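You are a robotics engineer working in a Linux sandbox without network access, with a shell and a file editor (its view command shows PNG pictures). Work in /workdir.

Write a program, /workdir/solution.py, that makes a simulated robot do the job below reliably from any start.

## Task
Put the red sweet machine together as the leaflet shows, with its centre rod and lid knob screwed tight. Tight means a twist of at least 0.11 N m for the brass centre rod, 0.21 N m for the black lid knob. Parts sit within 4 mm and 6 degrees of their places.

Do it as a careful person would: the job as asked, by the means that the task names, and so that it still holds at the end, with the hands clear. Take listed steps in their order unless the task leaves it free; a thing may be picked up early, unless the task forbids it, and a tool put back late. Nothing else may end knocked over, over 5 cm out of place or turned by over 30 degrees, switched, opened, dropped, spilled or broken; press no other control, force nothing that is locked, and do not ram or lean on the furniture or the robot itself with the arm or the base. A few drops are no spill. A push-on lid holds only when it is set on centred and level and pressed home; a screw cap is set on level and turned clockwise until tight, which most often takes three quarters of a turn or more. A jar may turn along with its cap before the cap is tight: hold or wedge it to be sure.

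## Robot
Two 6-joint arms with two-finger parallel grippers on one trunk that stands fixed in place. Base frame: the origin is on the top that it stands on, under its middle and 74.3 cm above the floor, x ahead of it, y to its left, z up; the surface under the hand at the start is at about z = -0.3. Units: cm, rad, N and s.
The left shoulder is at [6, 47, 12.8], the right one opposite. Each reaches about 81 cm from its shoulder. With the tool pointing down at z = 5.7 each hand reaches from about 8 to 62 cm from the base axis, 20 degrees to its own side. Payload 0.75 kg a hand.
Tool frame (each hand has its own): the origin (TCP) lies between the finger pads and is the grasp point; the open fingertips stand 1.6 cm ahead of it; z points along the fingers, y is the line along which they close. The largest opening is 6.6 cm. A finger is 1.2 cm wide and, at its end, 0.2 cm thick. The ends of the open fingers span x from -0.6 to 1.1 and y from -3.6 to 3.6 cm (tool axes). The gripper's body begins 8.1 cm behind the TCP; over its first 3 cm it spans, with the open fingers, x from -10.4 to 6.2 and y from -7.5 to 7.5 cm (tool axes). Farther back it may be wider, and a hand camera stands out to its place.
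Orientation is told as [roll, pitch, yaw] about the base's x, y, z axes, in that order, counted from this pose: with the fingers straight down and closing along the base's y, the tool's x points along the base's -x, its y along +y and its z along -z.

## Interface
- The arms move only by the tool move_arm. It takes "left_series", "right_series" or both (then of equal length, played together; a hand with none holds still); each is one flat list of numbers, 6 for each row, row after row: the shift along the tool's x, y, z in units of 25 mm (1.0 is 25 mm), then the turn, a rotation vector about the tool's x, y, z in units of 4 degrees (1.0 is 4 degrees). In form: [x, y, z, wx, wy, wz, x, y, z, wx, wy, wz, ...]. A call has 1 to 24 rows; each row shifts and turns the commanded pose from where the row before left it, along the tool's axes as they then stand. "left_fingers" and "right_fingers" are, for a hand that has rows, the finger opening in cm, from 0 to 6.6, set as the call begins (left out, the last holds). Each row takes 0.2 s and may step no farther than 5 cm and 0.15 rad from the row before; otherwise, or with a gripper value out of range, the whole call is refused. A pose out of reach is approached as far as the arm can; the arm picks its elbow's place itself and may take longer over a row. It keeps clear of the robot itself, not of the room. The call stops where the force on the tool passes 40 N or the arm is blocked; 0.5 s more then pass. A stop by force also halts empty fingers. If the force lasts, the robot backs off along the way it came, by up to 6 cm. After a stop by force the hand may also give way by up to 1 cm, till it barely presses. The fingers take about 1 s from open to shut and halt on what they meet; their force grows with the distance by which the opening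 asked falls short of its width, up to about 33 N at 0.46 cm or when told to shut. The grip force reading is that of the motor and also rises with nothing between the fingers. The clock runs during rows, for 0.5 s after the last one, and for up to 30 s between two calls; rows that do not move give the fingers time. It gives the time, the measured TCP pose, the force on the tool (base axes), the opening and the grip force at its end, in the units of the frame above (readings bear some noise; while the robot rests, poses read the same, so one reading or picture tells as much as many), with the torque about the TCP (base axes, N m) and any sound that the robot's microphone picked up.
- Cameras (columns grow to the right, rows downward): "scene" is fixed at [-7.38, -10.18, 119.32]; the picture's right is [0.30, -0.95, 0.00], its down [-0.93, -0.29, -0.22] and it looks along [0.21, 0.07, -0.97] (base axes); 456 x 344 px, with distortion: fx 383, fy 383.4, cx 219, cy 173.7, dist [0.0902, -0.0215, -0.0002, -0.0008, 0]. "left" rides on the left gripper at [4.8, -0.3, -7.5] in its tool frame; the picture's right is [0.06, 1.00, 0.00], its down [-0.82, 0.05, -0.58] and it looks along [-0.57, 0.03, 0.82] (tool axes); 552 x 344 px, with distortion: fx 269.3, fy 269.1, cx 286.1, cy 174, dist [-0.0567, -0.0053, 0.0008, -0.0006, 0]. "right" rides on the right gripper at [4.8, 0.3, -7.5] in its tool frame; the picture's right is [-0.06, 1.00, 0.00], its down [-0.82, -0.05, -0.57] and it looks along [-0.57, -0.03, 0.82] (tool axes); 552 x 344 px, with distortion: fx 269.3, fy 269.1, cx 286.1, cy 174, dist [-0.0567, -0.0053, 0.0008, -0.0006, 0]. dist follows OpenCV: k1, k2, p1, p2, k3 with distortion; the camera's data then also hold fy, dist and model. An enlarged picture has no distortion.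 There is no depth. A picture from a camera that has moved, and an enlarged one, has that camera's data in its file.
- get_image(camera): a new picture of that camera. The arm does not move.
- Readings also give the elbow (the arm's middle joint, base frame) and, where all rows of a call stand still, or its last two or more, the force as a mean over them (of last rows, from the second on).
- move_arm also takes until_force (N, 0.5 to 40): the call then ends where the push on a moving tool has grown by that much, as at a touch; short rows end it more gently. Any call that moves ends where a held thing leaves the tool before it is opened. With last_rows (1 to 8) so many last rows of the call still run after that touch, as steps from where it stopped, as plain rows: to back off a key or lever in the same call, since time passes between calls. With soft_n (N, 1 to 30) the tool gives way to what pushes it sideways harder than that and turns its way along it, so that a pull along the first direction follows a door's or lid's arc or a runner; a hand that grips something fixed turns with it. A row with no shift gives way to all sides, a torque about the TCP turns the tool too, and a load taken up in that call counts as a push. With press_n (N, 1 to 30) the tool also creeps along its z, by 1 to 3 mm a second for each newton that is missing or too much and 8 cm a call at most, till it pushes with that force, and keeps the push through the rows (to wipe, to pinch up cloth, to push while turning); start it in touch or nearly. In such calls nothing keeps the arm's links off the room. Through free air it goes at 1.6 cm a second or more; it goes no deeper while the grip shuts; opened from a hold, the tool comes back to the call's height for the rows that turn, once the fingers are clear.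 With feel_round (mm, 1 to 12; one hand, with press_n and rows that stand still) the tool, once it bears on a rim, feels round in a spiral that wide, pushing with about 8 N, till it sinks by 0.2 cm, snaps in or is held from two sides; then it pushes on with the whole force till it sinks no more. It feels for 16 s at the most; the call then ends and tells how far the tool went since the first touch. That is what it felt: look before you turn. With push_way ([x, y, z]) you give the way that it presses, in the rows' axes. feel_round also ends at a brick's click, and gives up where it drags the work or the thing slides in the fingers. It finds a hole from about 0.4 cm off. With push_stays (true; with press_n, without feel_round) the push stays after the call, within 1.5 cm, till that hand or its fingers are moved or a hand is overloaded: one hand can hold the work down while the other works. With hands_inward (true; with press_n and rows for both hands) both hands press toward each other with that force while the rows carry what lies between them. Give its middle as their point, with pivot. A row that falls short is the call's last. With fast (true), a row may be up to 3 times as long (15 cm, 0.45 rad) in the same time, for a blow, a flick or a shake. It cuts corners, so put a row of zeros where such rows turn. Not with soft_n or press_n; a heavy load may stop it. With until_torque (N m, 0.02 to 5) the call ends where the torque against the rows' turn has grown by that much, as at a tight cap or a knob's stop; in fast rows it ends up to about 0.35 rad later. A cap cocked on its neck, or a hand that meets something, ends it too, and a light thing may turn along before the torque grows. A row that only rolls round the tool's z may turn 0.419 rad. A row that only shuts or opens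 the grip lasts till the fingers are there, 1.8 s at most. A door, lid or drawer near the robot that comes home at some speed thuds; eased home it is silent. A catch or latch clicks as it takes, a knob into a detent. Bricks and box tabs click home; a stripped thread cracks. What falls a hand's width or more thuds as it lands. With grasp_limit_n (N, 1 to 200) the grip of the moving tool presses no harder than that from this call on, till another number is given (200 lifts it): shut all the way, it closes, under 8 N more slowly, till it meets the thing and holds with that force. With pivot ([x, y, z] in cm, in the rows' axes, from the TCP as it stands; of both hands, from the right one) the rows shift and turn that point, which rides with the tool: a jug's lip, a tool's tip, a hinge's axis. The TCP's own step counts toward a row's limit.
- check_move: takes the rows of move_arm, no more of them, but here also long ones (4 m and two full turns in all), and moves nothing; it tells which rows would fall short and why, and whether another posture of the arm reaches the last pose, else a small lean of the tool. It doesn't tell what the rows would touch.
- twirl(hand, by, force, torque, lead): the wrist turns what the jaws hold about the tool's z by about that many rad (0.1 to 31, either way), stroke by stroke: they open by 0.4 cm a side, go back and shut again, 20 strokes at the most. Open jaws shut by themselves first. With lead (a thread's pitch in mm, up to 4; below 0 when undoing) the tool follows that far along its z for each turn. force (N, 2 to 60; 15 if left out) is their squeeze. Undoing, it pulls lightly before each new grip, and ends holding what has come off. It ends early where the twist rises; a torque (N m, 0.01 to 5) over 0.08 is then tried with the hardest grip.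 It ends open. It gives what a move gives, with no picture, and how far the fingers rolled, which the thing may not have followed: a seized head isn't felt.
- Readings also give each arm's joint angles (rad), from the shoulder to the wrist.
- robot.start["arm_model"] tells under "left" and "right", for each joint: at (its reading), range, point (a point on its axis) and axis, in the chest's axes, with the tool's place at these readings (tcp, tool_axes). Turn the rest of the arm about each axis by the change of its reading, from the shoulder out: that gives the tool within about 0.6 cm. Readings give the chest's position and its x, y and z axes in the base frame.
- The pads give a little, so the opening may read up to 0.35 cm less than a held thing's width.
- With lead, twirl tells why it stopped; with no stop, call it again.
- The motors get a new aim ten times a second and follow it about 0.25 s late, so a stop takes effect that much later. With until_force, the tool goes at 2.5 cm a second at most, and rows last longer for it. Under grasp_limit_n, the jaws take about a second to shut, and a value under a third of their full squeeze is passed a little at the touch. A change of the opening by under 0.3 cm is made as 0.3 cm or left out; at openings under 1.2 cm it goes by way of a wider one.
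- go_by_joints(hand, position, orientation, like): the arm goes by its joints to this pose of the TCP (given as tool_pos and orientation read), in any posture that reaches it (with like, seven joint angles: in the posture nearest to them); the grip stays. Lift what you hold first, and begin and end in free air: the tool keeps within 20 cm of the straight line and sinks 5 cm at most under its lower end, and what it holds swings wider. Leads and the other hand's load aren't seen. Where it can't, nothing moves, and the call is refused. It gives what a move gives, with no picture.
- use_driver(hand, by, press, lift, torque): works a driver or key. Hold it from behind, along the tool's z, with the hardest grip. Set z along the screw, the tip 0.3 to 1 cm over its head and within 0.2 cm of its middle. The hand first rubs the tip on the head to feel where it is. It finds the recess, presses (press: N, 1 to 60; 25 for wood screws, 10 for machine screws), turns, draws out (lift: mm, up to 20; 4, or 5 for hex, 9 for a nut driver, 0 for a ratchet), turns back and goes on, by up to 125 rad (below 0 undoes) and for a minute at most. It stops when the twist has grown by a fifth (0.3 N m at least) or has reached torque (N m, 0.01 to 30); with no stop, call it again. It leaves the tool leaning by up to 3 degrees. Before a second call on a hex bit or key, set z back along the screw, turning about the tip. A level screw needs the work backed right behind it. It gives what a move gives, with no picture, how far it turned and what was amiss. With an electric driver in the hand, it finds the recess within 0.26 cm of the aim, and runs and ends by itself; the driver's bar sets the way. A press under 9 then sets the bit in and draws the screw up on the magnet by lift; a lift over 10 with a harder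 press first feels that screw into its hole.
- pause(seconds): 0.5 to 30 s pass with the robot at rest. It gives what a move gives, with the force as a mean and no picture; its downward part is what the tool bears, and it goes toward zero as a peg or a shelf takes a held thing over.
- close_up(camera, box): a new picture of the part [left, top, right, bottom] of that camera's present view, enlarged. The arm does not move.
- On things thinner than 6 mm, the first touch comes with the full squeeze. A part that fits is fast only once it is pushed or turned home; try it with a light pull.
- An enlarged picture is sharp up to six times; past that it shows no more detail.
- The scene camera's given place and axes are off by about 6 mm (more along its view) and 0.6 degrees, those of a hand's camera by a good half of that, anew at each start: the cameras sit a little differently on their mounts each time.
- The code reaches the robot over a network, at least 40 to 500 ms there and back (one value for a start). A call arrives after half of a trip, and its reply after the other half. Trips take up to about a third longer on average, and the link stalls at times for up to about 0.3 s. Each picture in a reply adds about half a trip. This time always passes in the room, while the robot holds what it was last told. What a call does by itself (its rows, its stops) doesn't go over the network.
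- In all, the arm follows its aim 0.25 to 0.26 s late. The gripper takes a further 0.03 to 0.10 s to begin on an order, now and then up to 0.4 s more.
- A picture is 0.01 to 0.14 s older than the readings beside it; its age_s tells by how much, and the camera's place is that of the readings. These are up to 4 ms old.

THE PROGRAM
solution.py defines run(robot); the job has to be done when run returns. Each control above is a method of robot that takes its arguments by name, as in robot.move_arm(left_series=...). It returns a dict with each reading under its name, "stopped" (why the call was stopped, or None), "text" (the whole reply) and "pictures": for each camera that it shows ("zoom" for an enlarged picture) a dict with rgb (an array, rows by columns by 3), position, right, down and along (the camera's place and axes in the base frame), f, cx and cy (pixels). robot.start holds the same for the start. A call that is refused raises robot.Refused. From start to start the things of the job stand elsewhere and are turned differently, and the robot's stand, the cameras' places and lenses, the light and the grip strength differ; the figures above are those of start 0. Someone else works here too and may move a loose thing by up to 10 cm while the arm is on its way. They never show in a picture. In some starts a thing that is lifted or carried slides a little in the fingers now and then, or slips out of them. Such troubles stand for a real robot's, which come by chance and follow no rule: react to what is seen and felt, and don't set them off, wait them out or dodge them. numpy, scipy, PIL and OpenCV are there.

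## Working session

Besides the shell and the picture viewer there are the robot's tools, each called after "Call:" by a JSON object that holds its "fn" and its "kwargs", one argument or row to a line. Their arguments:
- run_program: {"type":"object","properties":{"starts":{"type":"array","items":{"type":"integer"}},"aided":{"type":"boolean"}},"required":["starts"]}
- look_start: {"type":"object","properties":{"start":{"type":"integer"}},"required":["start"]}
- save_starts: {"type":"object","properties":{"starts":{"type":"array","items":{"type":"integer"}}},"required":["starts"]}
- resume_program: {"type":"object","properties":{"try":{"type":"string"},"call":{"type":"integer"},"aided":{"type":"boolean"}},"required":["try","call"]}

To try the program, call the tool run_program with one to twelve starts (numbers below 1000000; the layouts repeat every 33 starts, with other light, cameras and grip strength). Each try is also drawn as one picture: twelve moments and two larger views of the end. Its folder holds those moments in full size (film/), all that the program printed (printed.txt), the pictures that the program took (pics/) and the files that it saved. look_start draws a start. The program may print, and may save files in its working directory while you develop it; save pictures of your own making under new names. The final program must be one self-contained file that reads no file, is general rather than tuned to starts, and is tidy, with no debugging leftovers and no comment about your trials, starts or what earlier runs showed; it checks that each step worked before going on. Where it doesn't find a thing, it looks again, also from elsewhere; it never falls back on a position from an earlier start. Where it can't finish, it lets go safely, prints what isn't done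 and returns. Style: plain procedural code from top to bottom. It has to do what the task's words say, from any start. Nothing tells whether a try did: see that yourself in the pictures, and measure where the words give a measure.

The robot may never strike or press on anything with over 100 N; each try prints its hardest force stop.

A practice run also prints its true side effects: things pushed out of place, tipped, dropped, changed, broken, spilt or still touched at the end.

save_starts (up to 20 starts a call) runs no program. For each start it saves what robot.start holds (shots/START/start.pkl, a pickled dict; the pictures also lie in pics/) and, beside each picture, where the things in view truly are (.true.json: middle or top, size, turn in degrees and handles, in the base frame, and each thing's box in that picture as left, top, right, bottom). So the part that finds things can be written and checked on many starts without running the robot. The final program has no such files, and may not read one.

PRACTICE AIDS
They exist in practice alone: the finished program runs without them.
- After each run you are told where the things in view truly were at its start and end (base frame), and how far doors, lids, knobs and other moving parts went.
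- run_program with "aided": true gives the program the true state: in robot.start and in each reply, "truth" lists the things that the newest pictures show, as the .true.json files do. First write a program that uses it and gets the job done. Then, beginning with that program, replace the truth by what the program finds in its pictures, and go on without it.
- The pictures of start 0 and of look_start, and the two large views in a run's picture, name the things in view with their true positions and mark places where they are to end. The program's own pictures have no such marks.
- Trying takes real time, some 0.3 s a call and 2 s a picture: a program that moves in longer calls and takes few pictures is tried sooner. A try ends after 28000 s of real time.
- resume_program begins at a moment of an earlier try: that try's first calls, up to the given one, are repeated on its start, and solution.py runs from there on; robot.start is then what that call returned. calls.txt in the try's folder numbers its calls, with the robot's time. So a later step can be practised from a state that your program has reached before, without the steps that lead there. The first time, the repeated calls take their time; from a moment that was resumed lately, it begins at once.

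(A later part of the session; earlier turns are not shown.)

View /workdir/pics/m.png

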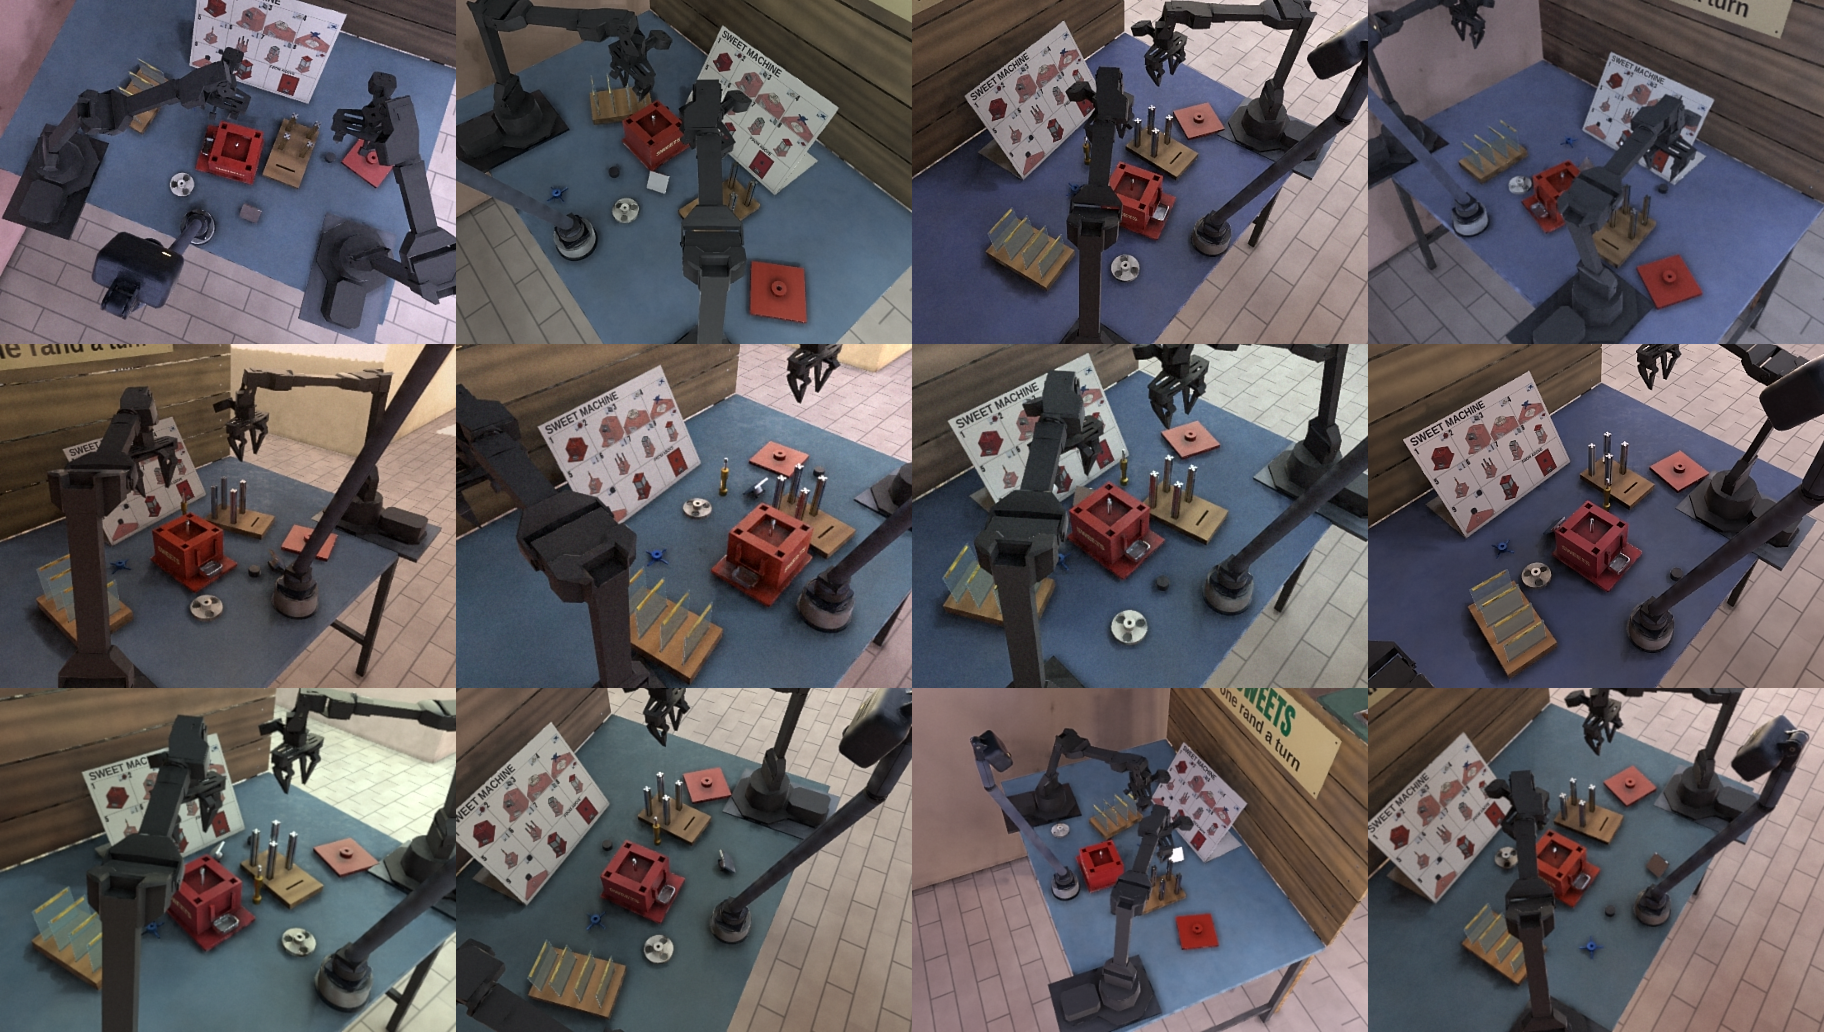

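```bash
cd /workdir; cat > solution.py <<'E'
def run(robot):
    robot.close_up(camera="scene", box=[30,20,205,170])
    robot.close_up(camera="scene", box=[175,150,275,245])
    robot.close_up(camera="scene", box=[195,80,295,175])
    robot.close_up(camera="scene", box=[95,190,205,330])
E
python3 -c "
import json,pickle
for s in range(33):
    d={}
    for c in ['scene','left','right']:
        for t in json.load(open('shots/%d/pics/000_%s.true.json'%(s,c)))['things']: d.setdefault(t['name'],t)
    def f(n):
        t=[v for k,v in d.items() if n in k]
        return '%s %3.0f %3.0f %4.0f'%(n[:5],t[0]['centre'][0],t[0]['centre'][1],t[0]['yaw']) if t else n[:5]+' none        '
    print('%2d'%s,' |'.join(f(n) for n in ['body','coin','wheel','stir','rod','knob','red lid','post rack','pane']), [k for k in d if 'leaf' in k])
"
```

```text
 0 body  25  -2 -178 |coin  10 -14   86 |wheel  11   9  -13 |stir  39  15  -58 |rod  39   0 -116 |knob  34 -33 -126 |red l  37 -45  159 |post   32 -21  -94 |pane  26  33 -103 []
 1 body  38  15   94 |coin  28   2  123 |wheel  15   0  108 |stir   2  16   95 |rod  48   0  -82 |knob  20  13 -146 |red l  34 -42   46 |post   37 -16  -91 |pane  29  38 -115 []
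 2 body  23   3  -79 |coin  46 -10  -43 |wheel  15  21   75 |stir  42   8 -105 |rod  45  -3  -87 |knob  49 -21 -161 |red l  25 -38  143 |post   28 -19  -94 |pane  30  31  -87 []
 3 body  24 -14 -101 |coin  41 -10   69 |wheel  21   1  -84 |stir  47   6   69 |rod none         |knob  52 -34  -25 |red l  25 -56 -116 |post   28 -36  -84 |pane  14  17  -90 []
 4 body  29   6  -94 |coin  11  -8  146 |wheel  14  16  -90 |stir  43  20  -73 |rod  45  -6  -69 |knob  14  -2   57 |red l  10 -24  -74 |post   33 -19  -74 |pane  27  35  -90 []
 5 body  17   0 -171 |coin  35 -19  -83 |wheel  41  -2 -114 |stir  35  17  -78 |rod  42 -12  -58 |knob  30 -39   -1 |red l  42 -36   12 |post   19 -18  -87 |pane  10  27  -74 []
 6 body  29   6  -88 |coin  44   2   26 |wheel  10  21    2 |stir  34  20  -95 |rod  42 -10 -112 |knob  12   8  125 |red l  40 -37   69 |post   22 -12  -80 |pane  29  32  -62 []
 7 body  23  -8  -87 |coin  37  -7  -84 |wheel  31   7  -90 |stir  44   7 -161 |rod  32 -23  -60 |knob   4 -17 -143 |red l  24 -50   76 |post   36 -33  -92 |pane  17  23 -104 []
 8 body  34   7  -93 |coin  49  -9  -62 |wheel  13  -2  -87 |stir  39  21  -94 |rod  29  -5  -92 |knob  48 -22  173 |red l  25 -37  161 |post   31 -16  -95 |pane  36  32  -75 []
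 9 body  26   0  -91 |coin   9 -17  123 |wheel  14  14  -91 |stir  33  14  165 |rod  30 -16  -90 |knob  43  -8   88 |red l  26 -45  128 |post   29 -27  -97 |pane  20  29  -80 []
10 body  16   4 -179 |coin  46   1  178 |wheel   6  30   91 |stir  36  10   38 |rod  30  -4  -77 |knob  15 -16  -90 |red l  40 -34  167 |post   32 -14  -85 |pane  23  26  -73 []
11 body  30   3  -93 |coin   4 -14  -19 |wheel  48   6 -113 |stir  10  19  -57 |rod  45  -9  -90 |knob  10   7  105 |red l  28 -40  155 |post   32 -19  -86 |pane  23  32  -95 []
12 body  26  13  -97 |coin   6  10  149 |wheel  43  14   -8 |stir   3  26  110 |rod  31  -3  -60 |knob  35 -30 -110 |red l   7 -28  174 |post   34 -15  -98 |pane  26  33 -104 []
13 body  16   8  -87 |coin  31   2  -34 |wheel  20  22  -97 |stir  32  25  -80 |rod  40  -2  -99 |knob  40  10   26 |red l  29 -35  -69 |post   16 -12  -77 |pane  22  36  -87 []
14 body  32   5  -88 |coin  45 -25 -169 |wheel  33  20  -98 |stir  43  21 -155 |rod  46  -2 -107 |knob   8  12   81 |red l  24 -36   76 |post   30 -13  -91 |pane  19  33  -88 []
15 body  29  10  -88 |coin  10  -3  -68 |wheel  20  24  -87 |stir  10  10 -175 |rod  45   9  -73 |knob  44   2 -137 |red l  32 -31  -87 |post   32 -12  -86 |pane  31  36  -82 []
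16 body  31   9  -79 |coin  54 -15 -140 |wheel  36  29  -97 |stir none         |rod  45  -4  -69 |knob  48   4   25 |red l  32 -32 -140 |post   28 -13  -67 |pane   8  26  -66 []
17 body  27   3  -92 |coin  42 -23  -98 |wheel  25  17 -104 |stir  40  17   94 |rod  44 -10  -95 |knob  42  -2   88 |red l  34 -42  134 |post   28 -21  -74 |pane  34  34 -114 []
18 body  20   1  104 |coin  42 -36   91 |wheel  53  18  165 |stir  38  -5  125 |rod  34 -19 -129 |knob  18 -13 -109 |red l  30 -55  175 |post   26 -30  -93 |pane  18  21  -80 []
19 body  22  12   89 |coin  41 -24  -50 |wheel  -1  20  172 |stir  40  13 -116 |rod  32  -5  -79 |knob  23  -1  113 |red l  32 -41 -101 |post   25 -18 -100 |pane  24  37  -99 []
20 body  26   2  -90 |coin   3 -18   -2 |wheel  11  19  -15 |stir  29  18  -79 |rod  40  -5  -86 |knob  48   2 -119 |red l  37 -40 -167 |post   40 -20 -108 |pane  23  31  -87 []
21 body  24   5 -108 |coin  20 -18  101 |wheel  50  25  -28 |stir  45   9  157 |rod  49  -5  -94 |knob  37 -10  -79 |red l  36 -42 -176 |post   35 -23 -107 |pane  32  30 -115 ['sweet machine leaflet']
22 body  18   0   37 |coin  39   7  172 |wheel  37  13  -96 |stir  15  25  -91 |rod  35 -12 -104 |knob  41  -6   64 |red l  32 -39   85 |post   27 -22  -88 |pane  28  33 -103 []
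23 body  26   2  -96 |coin  48 -19  117 |wheel  25  17  -98 |stir  41  20 -100 |rod  40  -6  -55 |knob  21 -11   36 |red l  41 -44   91 |post   29 -24  -79 |pane  27  33  -86 []
24 body  21  -3   84 |coin  22 -35 -130 |wheel  33  14 -101 |stir  44  -1   17 |rod  46  -9 -109 |knob  42  22   92 |red l  42 -36  -43 |post   32 -19  -88 |pane  15  29  -92 []
25 body  25   1    5 |coin  52 -26    6 |wheel  30  18 -103 |stir  43  11  163 |rod  40   0  -93 |knob  10  16  106 |red l  26 -41  -71 |post   31 -16  -88 |pane  21  32  -71 []
26 body  27   5  -94 |coin  42  -2  146 |wheel  19  19  -98 |stir   5  14  -49 |rod  28 -10  -72 |knob  -2 -25  -13 |red l  34 -24  159 |post  none         |pane  20  35 -106 ['sweet machine leaflet']
27 body  32   0  -90 |coin  49 -40   78 |wheel  34  18  -98 |stir  11   9 -103 |rod  48  -5 -113 |knob  41 -26   85 |red l  26 -46   38 |post   25 -21  -77 |pane  28  31  -91 []
28 body  23   5  -84 |coin  43 -15  -83 |wheel  40  10  152 |stir  43  -2  -79 |rod  36  -8  -65 |knob  33 -17  -16 |red l  36 -41   48 |post   18 -20 -103 |pane  12  22  -62 []
29 body  30   5  -88 |coin  47 -28 -133 |wheel  24  20  -84 |stir  46  12   84 |rod  44  -1  -74 |knob  32  -6   -6 |red l  24 -35 -126 |post   33 -17  -93 |pane  22  33  -74 []
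30 body  31  -1  -90 |coin  17 -21   -1 |wheel  46   8  -81 |stir  27  14 -105 |rod  35 -13  -90 |knob  17   8   14 |red l  28 -43  107 |post   35 -23  -93 |pane  17  29  -97 []
31 body  22   8  -76 |coin  13 -13  -81 |wheel   0  23   33 |stir  40   9  -53 |rod  23  -6  -70 |knob  37  -3  126 |red l  47 -34   29 |post   30 -17  -92 |pane  20  31  -63 []
32 body  24  10  -89 |coin  40  -7  -82 |wheel none         |stir  38  27  176 |rod  38  -4  -91 |knob  42   5 -112 |red l  24 -29 -100 |post   23 -10 -104 |pane  20  44 -103 []
```

Call:
{"fn": "run_program", "kwargs": {
  "starts": [7]
}}

```text
start 7: the program ran to its end; ended at 0 s after 4 calls; force stops 0; side effects: none; picture: runs/003_start7/film.png
truly, at the start (base frame, cm): red sweet machine body middle [23.4, -8.4, 6.6], turned -87.0 degrees; grooved corner post middle [36.9, -29.7, 6.7], turned -92.0 degrees; grooved corner post middle [43.6, -29.9, 6.7], turned -92.0 degrees; grooved corner post middle [36.8, -36.7, 6.7], turned -92.0 degrees; grooved corner post middle [43.5, -36.9, 6.7], turned -92.0 degrees; yellow-edged window pane middle [17.3, 22.7, 5.8], turned -104.0 degrees; yellow-edged window pane middle [22.1, 21.5, 5.8], turned -104.0 degrees; yellow-edged window pane middle [27.4, 20.3, 5.8], turned -104.0 degrees; yellow-edged window pane middle [32.3, 19.1, 5.8], turned -104.0 degrees; coin plate middle [36.9, -7.0, 1.2], turned -84.0 degrees; white dispensing wheel middle [30.8, 7.1, 0.9], turned -90.0 degrees; blue stirrer middle [44.1, 6.8, 0.4], turned -161.0 degrees; square red lid middle [24.5, -49.9, 1.1], turned 76.0 degrees; brass centre rod middle [32.2, -23.2, 5.7], turned -60.0 degrees; black lid knob middle [3.6, -16.7, 0.6], turned -143.0 degrees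; holed post rack middle [36.3, -33.2, 0.7], turned -92.0 degrees
truly, at the end (base frame, cm): red sweet machine body middle [23.4, -8.4, 6.6], turned -87.0 degrees; grooved corner post middle [36.9, -29.7, 6.7], turned -92.0 degrees; grooved corner post middle [43.6, -29.9, 6.7], turned -92.0 degrees; grooved corner post middle [36.8, -36.7, 6.7], turned -92.0 degrees; grooved corner post middle [43.5, -36.9, 6.7], turned -92.0 degrees; yellow-edged window pane middle [17.3, 22.7, 5.8], turned -104.0 degrees; yellow-edged window pane middle [22.1, 21.5, 5.8], turned -104.0 degrees; yellow-edged window pane middle [27.4, 20.3, 5.8], turned -104.0 degrees; yellow-edged window pane middle [32.3, 19.1, 5.8], turned -104.0 degrees; coin plate middle [36.9, -7.0, 1.2], turned -84.0 degrees; white dispensing wheel middle [30.8, 7.1, 0.9], turned -90.0 degrees; blue stirrer middle [44.1, 6.8, 0.4], turned -161.0 degrees; square red lid middle [24.5, -49.9, 1.1], turned 76.0 degrees; brass centre rod middle [32.2, -23.2, 5.7], turned -60.0 degrees; black lid knob middle [3.6, -16.7, 0.6], turned -143.0 degrees; holed post rack middle [36.3, -33.2, 0.7], turned -92.0 degrees
```

```bash
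cd /workdir; ls -R runs/003_start7; cat runs/003_start7/calls.txt; cat runs/003_start7/pics/001*.json; python3 -c "
import cv2,glob
for f in sorted(glob.glob('runs/003_start7/pics/*.png')): print(f,cv2.imread(f).shape)"
```

```text
runs/003_start7:
calls.txt
film
film.png
pics
printed.txt
solution.py

runs/003_start7/film:
00_0s.png
01_0s.png
02_0s.png
03_0s.png
04_0s.png
05_0s.png
06_0s.png
07_0s.png
08_0s.png
09_0s.png
10_0s.png
11_0s.png

runs/003_start7/pics:
000_left.json
000_left.png
000_right.json
000_right.png
000_scene.json
000_scene.png
001_zoom.json
001_zoom.png
002_zoom.json
002_zoom.png
003_zoom.json
003_zoom.png
004_zoom.json
004_zoom.png
1 0.1 s close_up
2 0.2 s close_up
3 0.3 s close_up
4 0.4 s close_up
{"position": [-20.02, 43.93, 94.81], "right": [-0.7533, -0.6576, 0.0], "down": [-0.4984, 0.5709, -0.6524], "along": [0.4291, -0.4915, -0.7578], "f": 999.8, "cx": 461.4, "cy": 355.1, "age_s": 0.113}runs/003_start7/pics/000_left.png (344, 552, 3)
runs/003_start7/pics/000_right.png (344, 552, 3)
runs/003_start7/pics/000_scene.png (344, 456, 3)
runs/003_start7/pics/001_zoom.png (347, 456, 3)
runs/003_start7/pics/002_zoom.png (347, 456, 3)
runs/003_start7/pics/003_zoom.png (347, 456, 3)
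runs/003_start7/pics/004_zoom.png (347, 456, 3)
```

View /workdir/runs/003_start7/film.png

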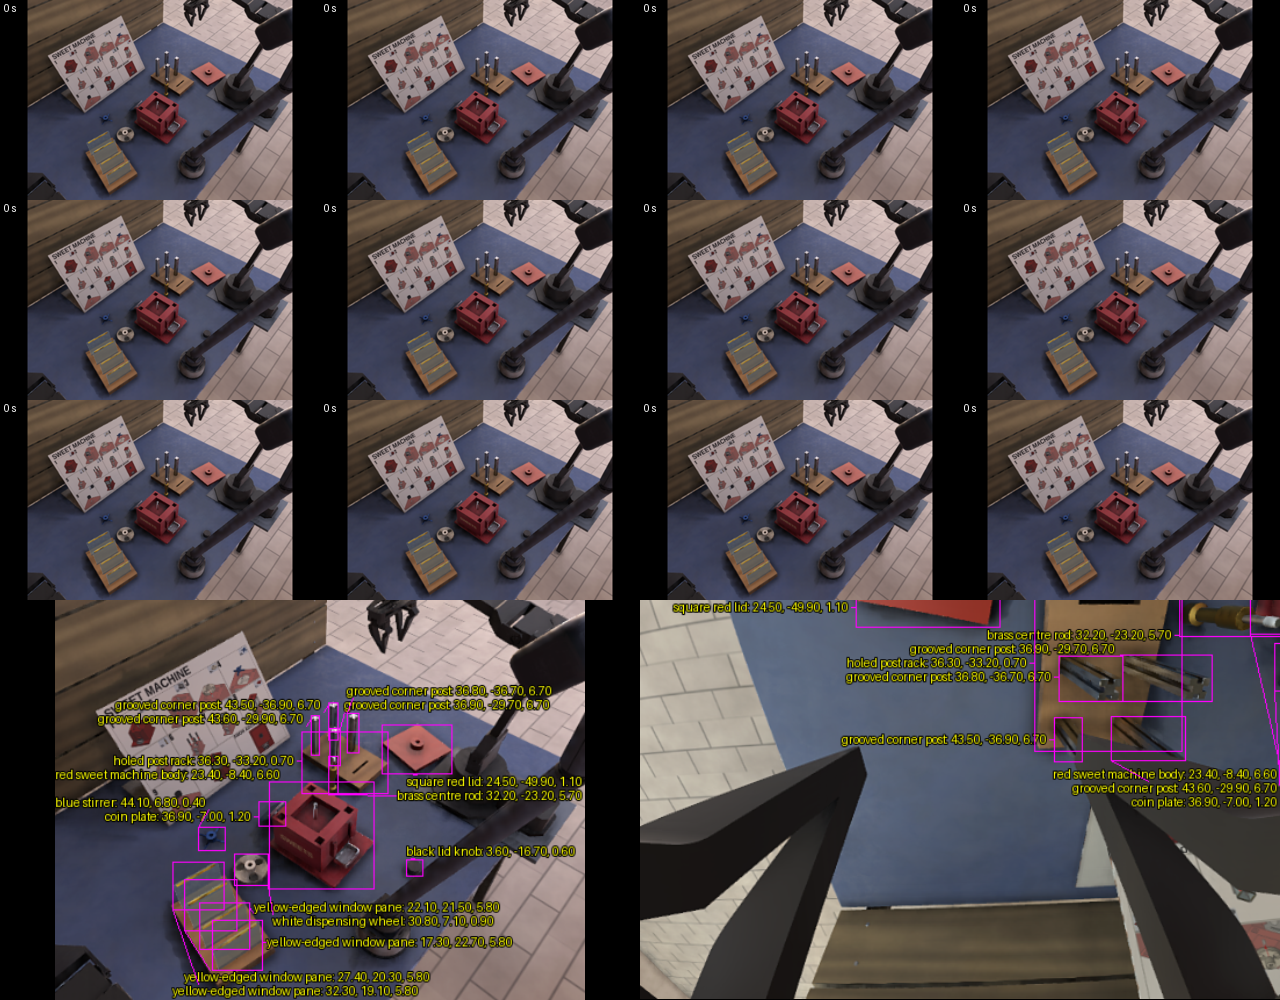

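```bash
cd /workdir; cat > solution.py <<'E'
def run(robot):
    for y in (22,72,122):
        for x in (28,90,150):
            robot.close_up(camera="scene", box=[x,y,x+72,y+55])
    robot.close_up(camera="scene", box=[180,155,270,215])
    robot.close_up(camera="scene", box=[195,185,270,242])
E
```

```text
(no output)
```

Call:
{"fn": "run_program", "kwargs": {
  "starts": [7],
  "aided": true
}}

```text
start 7: the program ran to its end; ended at 1 s after 11 calls; force stops 0; side effects: none; picture: runs/004_start7/film.png
truly, at the start (base frame, cm): red sweet machine body middle [23.4, -8.4, 6.6], turned -87.0 degrees; grooved corner post middle [36.9, -29.7, 6.7], turned -92.0 degrees; grooved corner post middle [43.6, -29.9, 6.7], turned -92.0 degrees; grooved corner post middle [36.8, -36.7, 6.7], turned -92.0 degrees; grooved corner post middle [43.5, -36.9, 6.7], turned -92.0 degrees; yellow-edged window pane middle [17.3, 22.7, 5.8], turned -104.0 degrees; yellow-edged window pane middle [22.1, 21.5, 5.8], turned -104.0 degrees; yellow-edged window pane middle [27.4, 20.3, 5.8], turned -104.0 degrees; yellow-edged window pane middle [32.3, 19.1, 5.8], turned -104.0 degrees; coin plate middle [36.9, -7.0, 1.2], turned -84.0 degrees; white dispensing wheel middle [30.8, 7.1, 0.9], turned -90.0 degrees; blue stirrer middle [44.1, 6.8, 0.4], turned -161.0 degrees; square red lid middle [24.5, -49.9, 1.1], turned 76.0 degrees; brass centre rod middle [32.2, -23.2, 5.7], turned -60.0 degrees; black lid knob middle [3.6, -16.7, 0.6], turned -143.0 degrees; holed post rack middle [36.3, -33.2, 0.7], turned -92.0 degrees
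truly, at the end (base frame, cm): red sweet machine body middle [23.4, -8.4, 6.6], turned -87.0 degrees; grooved corner post middle [36.9, -29.7, 6.7], turned -92.0 degrees; grooved corner post middle [43.6, -29.9, 6.7], turned -92.0 degrees; grooved corner post middle [36.8, -36.7, 6.7], turned -92.0 degrees; grooved corner post middle [43.5, -36.9, 6.7], turned -92.0 degrees; yellow-edged window pane middle [17.3, 22.7, 5.8], turned -104.0 degrees; yellow-edged window pane middle [22.1, 21.5, 5.8], turned -104.0 degrees; yellow-edged window pane middle [27.4, 20.3, 5.8], turned -104.0 degrees; yellow-edged window pane middle [32.3, 19.1, 5.8], turned -104.0 degrees; coin plate middle [36.9, -7.0, 1.2], turned -84.0 degrees; white dispensing wheel middle [30.8, 7.1, 0.9], turned -90.0 degrees; blue stirrer middle [44.1, 6.8, 0.4], turned -161.0 degrees; square red lid middle [24.5, -49.9, 1.1], turned 76.0 degrees; brass centre rod middle [32.2, -23.2, 5.7], turned -60.0 degrees; black lid knob middle [3.6, -16.7, 0.6], turned -143.0 degrees; holed post rack middle [36.3, -33.2, 0.7], turned -92.0 degrees
```

```bash
cd /workdir; cat > /tmp/l.py <<'E'
import cv2,json,numpy as np
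d='runs/004_start7/pics/'
sc=json.load(open(d+'000_scene.json'))
K=np.array([[sc['f'],0,sc['cx']],[0,sc['fy'],sc['cy']],[0,0,1]])
c=np.array([[33,88],[165,26],[200,93],[83,167]],float)
n=cv2.undistortPoints(c[:,None],K,np.array(sc['dist']))[:,0]
W,H=1400,1050
Hn=cv2.getPerspectiveTransform(n.astype('f'),np.array([[0,0],[W,0],[W,H],[0,H]],'f'))
out=np.zeros((H,W,3),np.uint8)
for i in range(1,10):
    j=json.load(open(d+'%03d_zoom.json'%i)); im=cv2.imread(d+'%03d_zoom.png'%i)
    Kz=np.array([[j['f'],0,j['cx']],[0,j['f'],j['cy']],[0,0,1]])
    M=Hn@np.linalg.inv(Kz)
    w=cv2.warpPerspective(im,M,(W,H),flags=cv2.INTER_CUBIC); m=cv2.erode(cv2.warpPerspective(np.ones(im.shape[:2],np.uint8),M,(W,H),flags=0),np.ones((7,7)))
    out[m>0]=w[m>0]
cv2.imwrite('pics/leaf.png',cv2.convertScaleAbs(out,alpha=1.4))
cv2.imwrite('pics/m.png',cv2.convertScaleAbs(np.hstack([cv2.resize(cv2.imread(d+'%03d_zoom.png'%i),None,fx=1.5,fy=1.5) for i in (10,11)]),alpha=1.6))
E
python3 /tmp/l.py
```

```text
(no output)
```

View /workdir/pics/leaf.png

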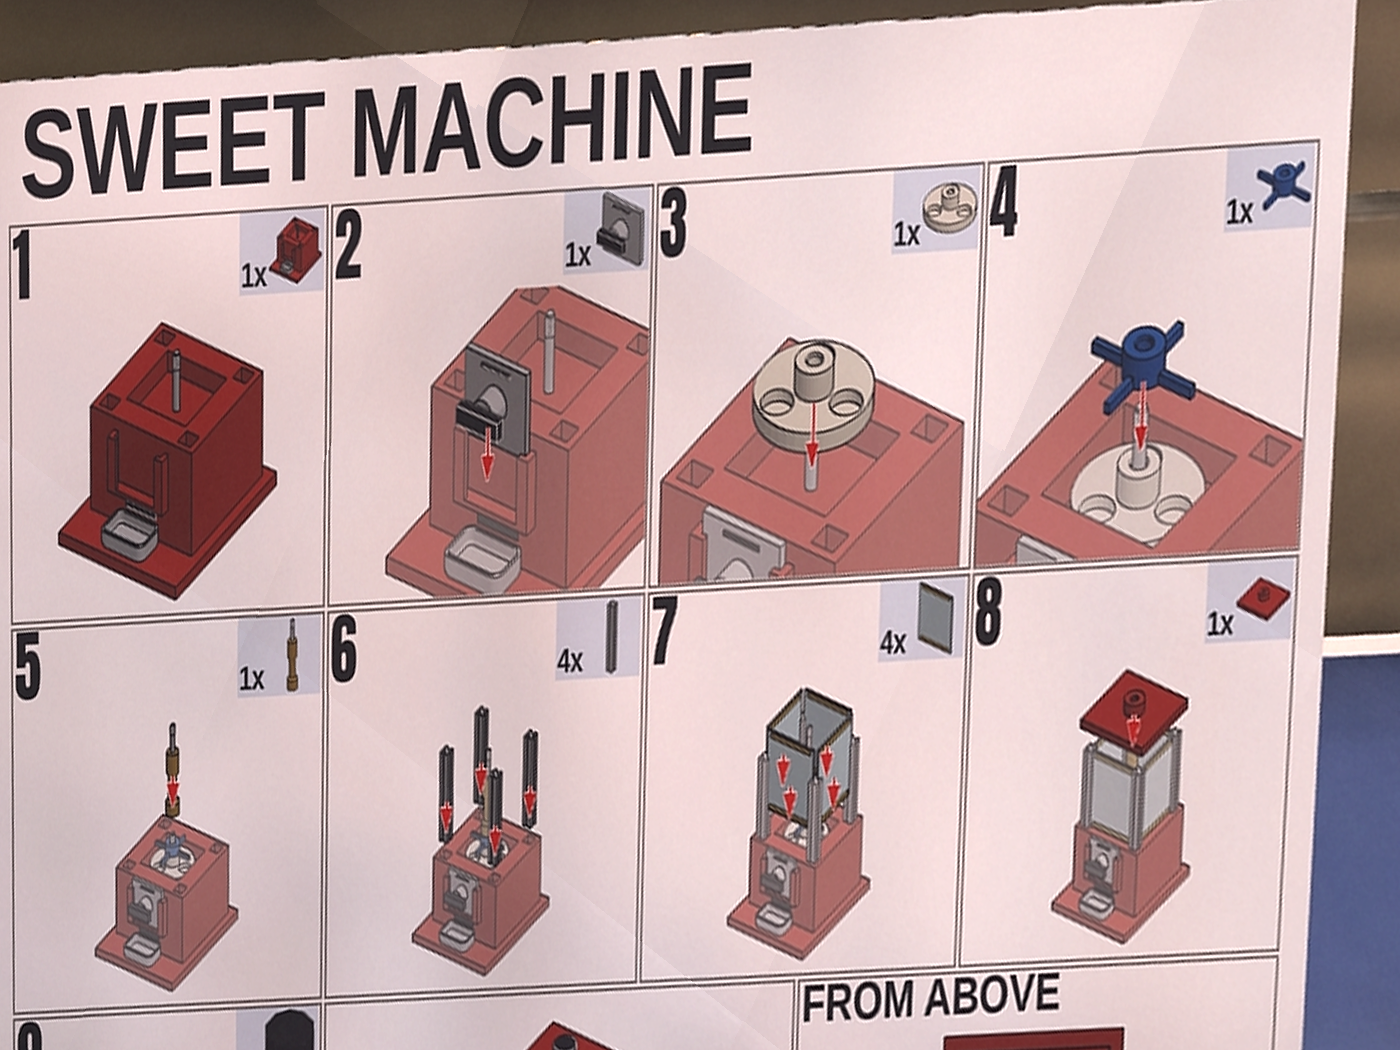

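View /workdir/pics/m.png

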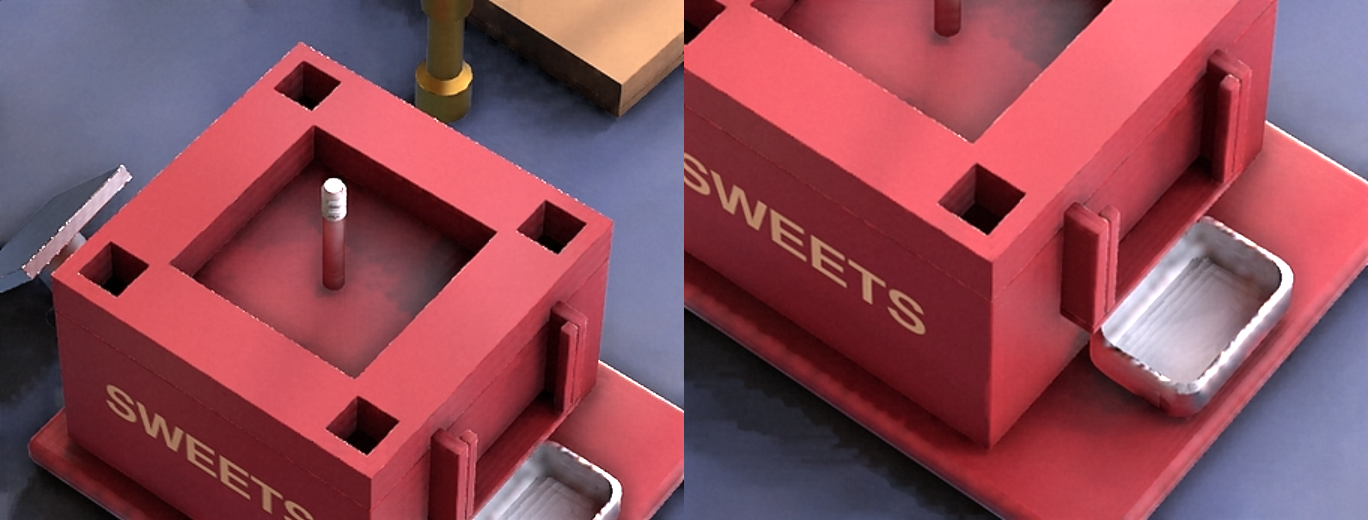

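```bash
cd /workdir
cat > solution.py <<'E'
import numpy as np, time, pickle
from scipy.spatial.transform import Rotation as Rot
R0=np.diag([-1.,1,-1])
def pose(r,h): return np.array(r[h+'_tool_pos']), Rot.from_euler('xyz',r[h+'_orientation']).as_matrix()@R0
def run(robot):
    h='right'
    def mv(rows,**k):
        t=time.time()
        r=robot.move_arm(**{h+'_series':[float(x) for x in np.ravel(rows)]},**k)
        print(np.round(np.sum(rows,0)*2.5,2)[:3],len(rows),'t',r['time'],r[h+'_tool_pos'],r[h+'_orientation'],r[h+'_wrist_force'],r[h+'_joint angles'],r['stopped'],list(r['pictures']),round(time.time()-t,2))
        return r
    print(robot.start['right_tool_pos'],robot.start['right_orientation'])
    Z=[0]*6
    r=mv([Z]); print(r['text']); print(r.keys())
    mv([Z])
    for ax in (0,1,2):
        for s in (1,-1):
            for i in range(6):
                a=[0]*6;a[ax]=s*0.04
                mv([a])
    mv([[0.4,1.2,0.1,0,0,0]]*12)
    mv([Z]);mv([Z])
    for ax in (0,1,2):
        for s in (1,-1):
            for i in range(6):
                a=[0]*6;a[ax]=s*0.08
                mv([a])
    print(robot.check_move(right_series=[0,10,0,0,0,0]))
E
```

```text
(no output)
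```

Call:
{"fn": "run_program", "kwargs": {
  "starts": [7],
  "aided": true
}}

```text
start 7: the program ran to its end; ended at 63 s after 78 calls; force stops 0; side effects: none; picture: runs/005_start7/film.png
truly, at the start (base frame, cm): red sweet machine body middle [23.4, -8.4, 6.6], turned -87.0 degrees; grooved corner post middle [36.9, -29.7, 6.7], turned -92.0 degrees; grooved corner post middle [43.6, -29.9, 6.7], turned -92.0 degrees; grooved corner post middle [36.8, -36.7, 6.7], turned -92.0 degrees; grooved corner post middle [43.5, -36.9, 6.7], turned -92.0 degrees; yellow-edged window pane middle [17.3, 22.7, 5.8], turned -104.0 degrees; yellow-edged window pane middle [22.1, 21.5, 5.8], turned -104.0 degrees; yellow-edged window pane middle [27.4, 20.3, 5.8], turned -104.0 degrees; yellow-edged window pane middle [32.3, 19.1, 5.8], turned -104.0 degrees; coin plate middle [36.9, -7.0, 1.2], turned -84.0 degrees; white dispensing wheel middle [30.8, 7.1, 0.9], turned -90.0 degrees; blue stirrer middle [44.1, 6.8, 0.4], turned -161.0 degrees; square red lid middle [24.5, -49.9, 1.1], turned 76.0 degrees; brass centre rod middle [32.2, -23.2, 5.7], turned -60.0 degrees; black lid knob middle [3.6, -16.7, 0.6], turned -143.0 degrees; holed post rack middle [36.3, -33.2, 0.7], turned -92.0 degrees
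truly, at the end (base frame, cm): red sweet machine body middle [23.4, -8.4, 6.6], turned -87.0 degrees; grooved corner post middle [36.9, -29.7, 6.7], turned -92.0 degrees; grooved corner post middle [43.6, -29.9, 6.7], turned -92.0 degrees; grooved corner post middle [36.8, -36.7, 6.7], turned -92.0 degrees; grooved corner post middle [43.5, -36.9, 6.7], turned -92.0 degrees; yellow-edged window pane middle [17.3, 22.7, 5.8], turned -104.0 degrees; yellow-edged window pane middle [22.1, 21.5, 5.8], turned -104.0 degrees; yellow-edged window pane middle [27.4, 20.3, 5.8], turned -104.0 degrees; yellow-edged window pane middle [32.3, 19.1, 5.8], turned -104.0 degrees; coin plate middle [36.9, -7.0, 1.2], turned -84.0 degrees; white dispensing wheel middle [30.8, 7.1, 0.9], turned -90.0 degrees; blue stirrer middle [44.1, 6.8, 0.4], turned -161.0 degrees; square red lid middle [24.5, -49.9, 1.1], turned 76.0 degrees; brass centre rod middle [32.2, -23.2, 5.7], turned -60.0 degrees; black lid knob middle [3.6, -16.7, 0.6], turned -143.0 degrees; holed post rack middle [36.3, -33.2, 0.7], turned -92.0 degrees
ad; no clear posture reaches the last pose from here)', 'right hand would fall short': 'row 1 (row 1: joint 5 at its end (1 is at the shoulder); short by 13.6 cm and 0.0 rad; no clear posture reaches the last pose from here)', 'truth': [{'name': 'red sweet machine body', 'centre': [23.4, -8.4, 6.6], 'size': [15.6, 19.0, 13.7], 'yaw': -87.0, 'tilt': 0, 'foot_top_z': [-0.3, 13.4]}, {'name': 'grooved corner post', 'centre': [36.9, -29.7, 6.7], 'size': [1.6, 1.6, 12.8], 'yaw': -92.0, 'tilt': 0, 'foot_top_z': [0.3, 13.1]}, {'name': 'grooved corner post', 'centre': [43.6, -29.9, 6.7], 'size': [1.6, 1.6, 12.8], 'yaw': -92.0, 'tilt': 0, 'foot_top_z': [0.3, 13.1]}, {'name': 'grooved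 corner post', 'centre': [36.8, -36.7, 6.7], 'size': [1.6, 1.6, 12.8], 'yaw': -92.0, 'tilt': 0, 'foot_top_z': [0.3, 13.1]}, {'name': 'grooved corner post', 'centre': [43.5, -36.9, 6.7], 'size': [1.6, 1.6, 12.8], 'yaw': -92.0, 'tilt': 0, 'foot_top_z': [0.3, 13.1]}, {'name': 'yellow-edged window pane', 'centre': [17.3, 22.7, 5.8], 'size': [9.5, 0.3, 10.9], 'yaw': -104.0, 'tilt': 2, 'foot_top_z': [0.3, 11.2]}, {'name': 'yellow-edged window pane', 'centre': [22.1, 21.5, 5.8], 'size': [9.5, 0.3, 10.9], 'yaw': -104.0, 'tilt': 2, 'foot_top_z': [0.3, 11.2]}, {'name': 'yellow-edged window pane', 'centre': [27.4, 20.3, 5.8], 'size': [9.5, 0.3, 10.9], 'yaw': -104.0, 'tilt': 2, 'foot_top_z': [0.3, 11.2]}, {'name': 'yellow-edged window pane', 'centre': [32.3, 19.1, 5.8], 'size': [9.5, 0.3, 10.9], 'yaw': -104.0, 'tilt': 2, 'foot_top_z': [0.3, 11.2]}, {'name': 'coin plate', 'centre': [36.9, -7.0, 1.2], 'size': [5.9, 3.2, 5.5], 'yaw': -84.0, 'tilt': 40, 'foot_top_z': [-1.9, 4.3]}, {'name': 'white dispensing wheel', 'centre': [30.8, 7.1, 0.9], 'size': [7.5, 7.5, 2.4], 'yaw': -90.0, 'tilt': 0, 'foot_top_z': [-0.3, 2.1]}, {'name': 'blue stirrer', 'centre': [44.1, 6.8, 0.4], 'size': [6.8, 6.8, 1.4], 'yaw': -161.0, 'tilt': 0, 'foot_top_z': [-0.3, 1.1]}, {'name': 'square red lid', 'centre': [24.5, -49.9, 1.1], 'size': [13.2, 13.2, 2.8], 'yaw': 76.0, 'tilt': 0, 'foot_top_z': [-0.3, 2.5]}, {'name': 'brass centre rod', 'centre': [32.2, -23.2, 5.7], 'size': [2.2, 2.2, 12.0], 'yaw': -60.0, 'tilt': 0, 'foot_top_z': [-0.3, 11.7]}, {'name': 'black lid knob', 'centre': [3.6, -16.7, 0.6], 'size': [3.2, 3.2, 1.8], 'yaw': -143.0, 'tilt': 0, 'foot_top_z': [-0.3, 1.5]}, {'name': 'holed post rack', 'centre': [36.3, -33.2, 0.7], 'size': [12.0, 20.0, 2.0], 'yaw': -92.0, 'tilt': 0, 'foot_top_z': [-0.3, 1.7]}],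 'pictures': {}}
```

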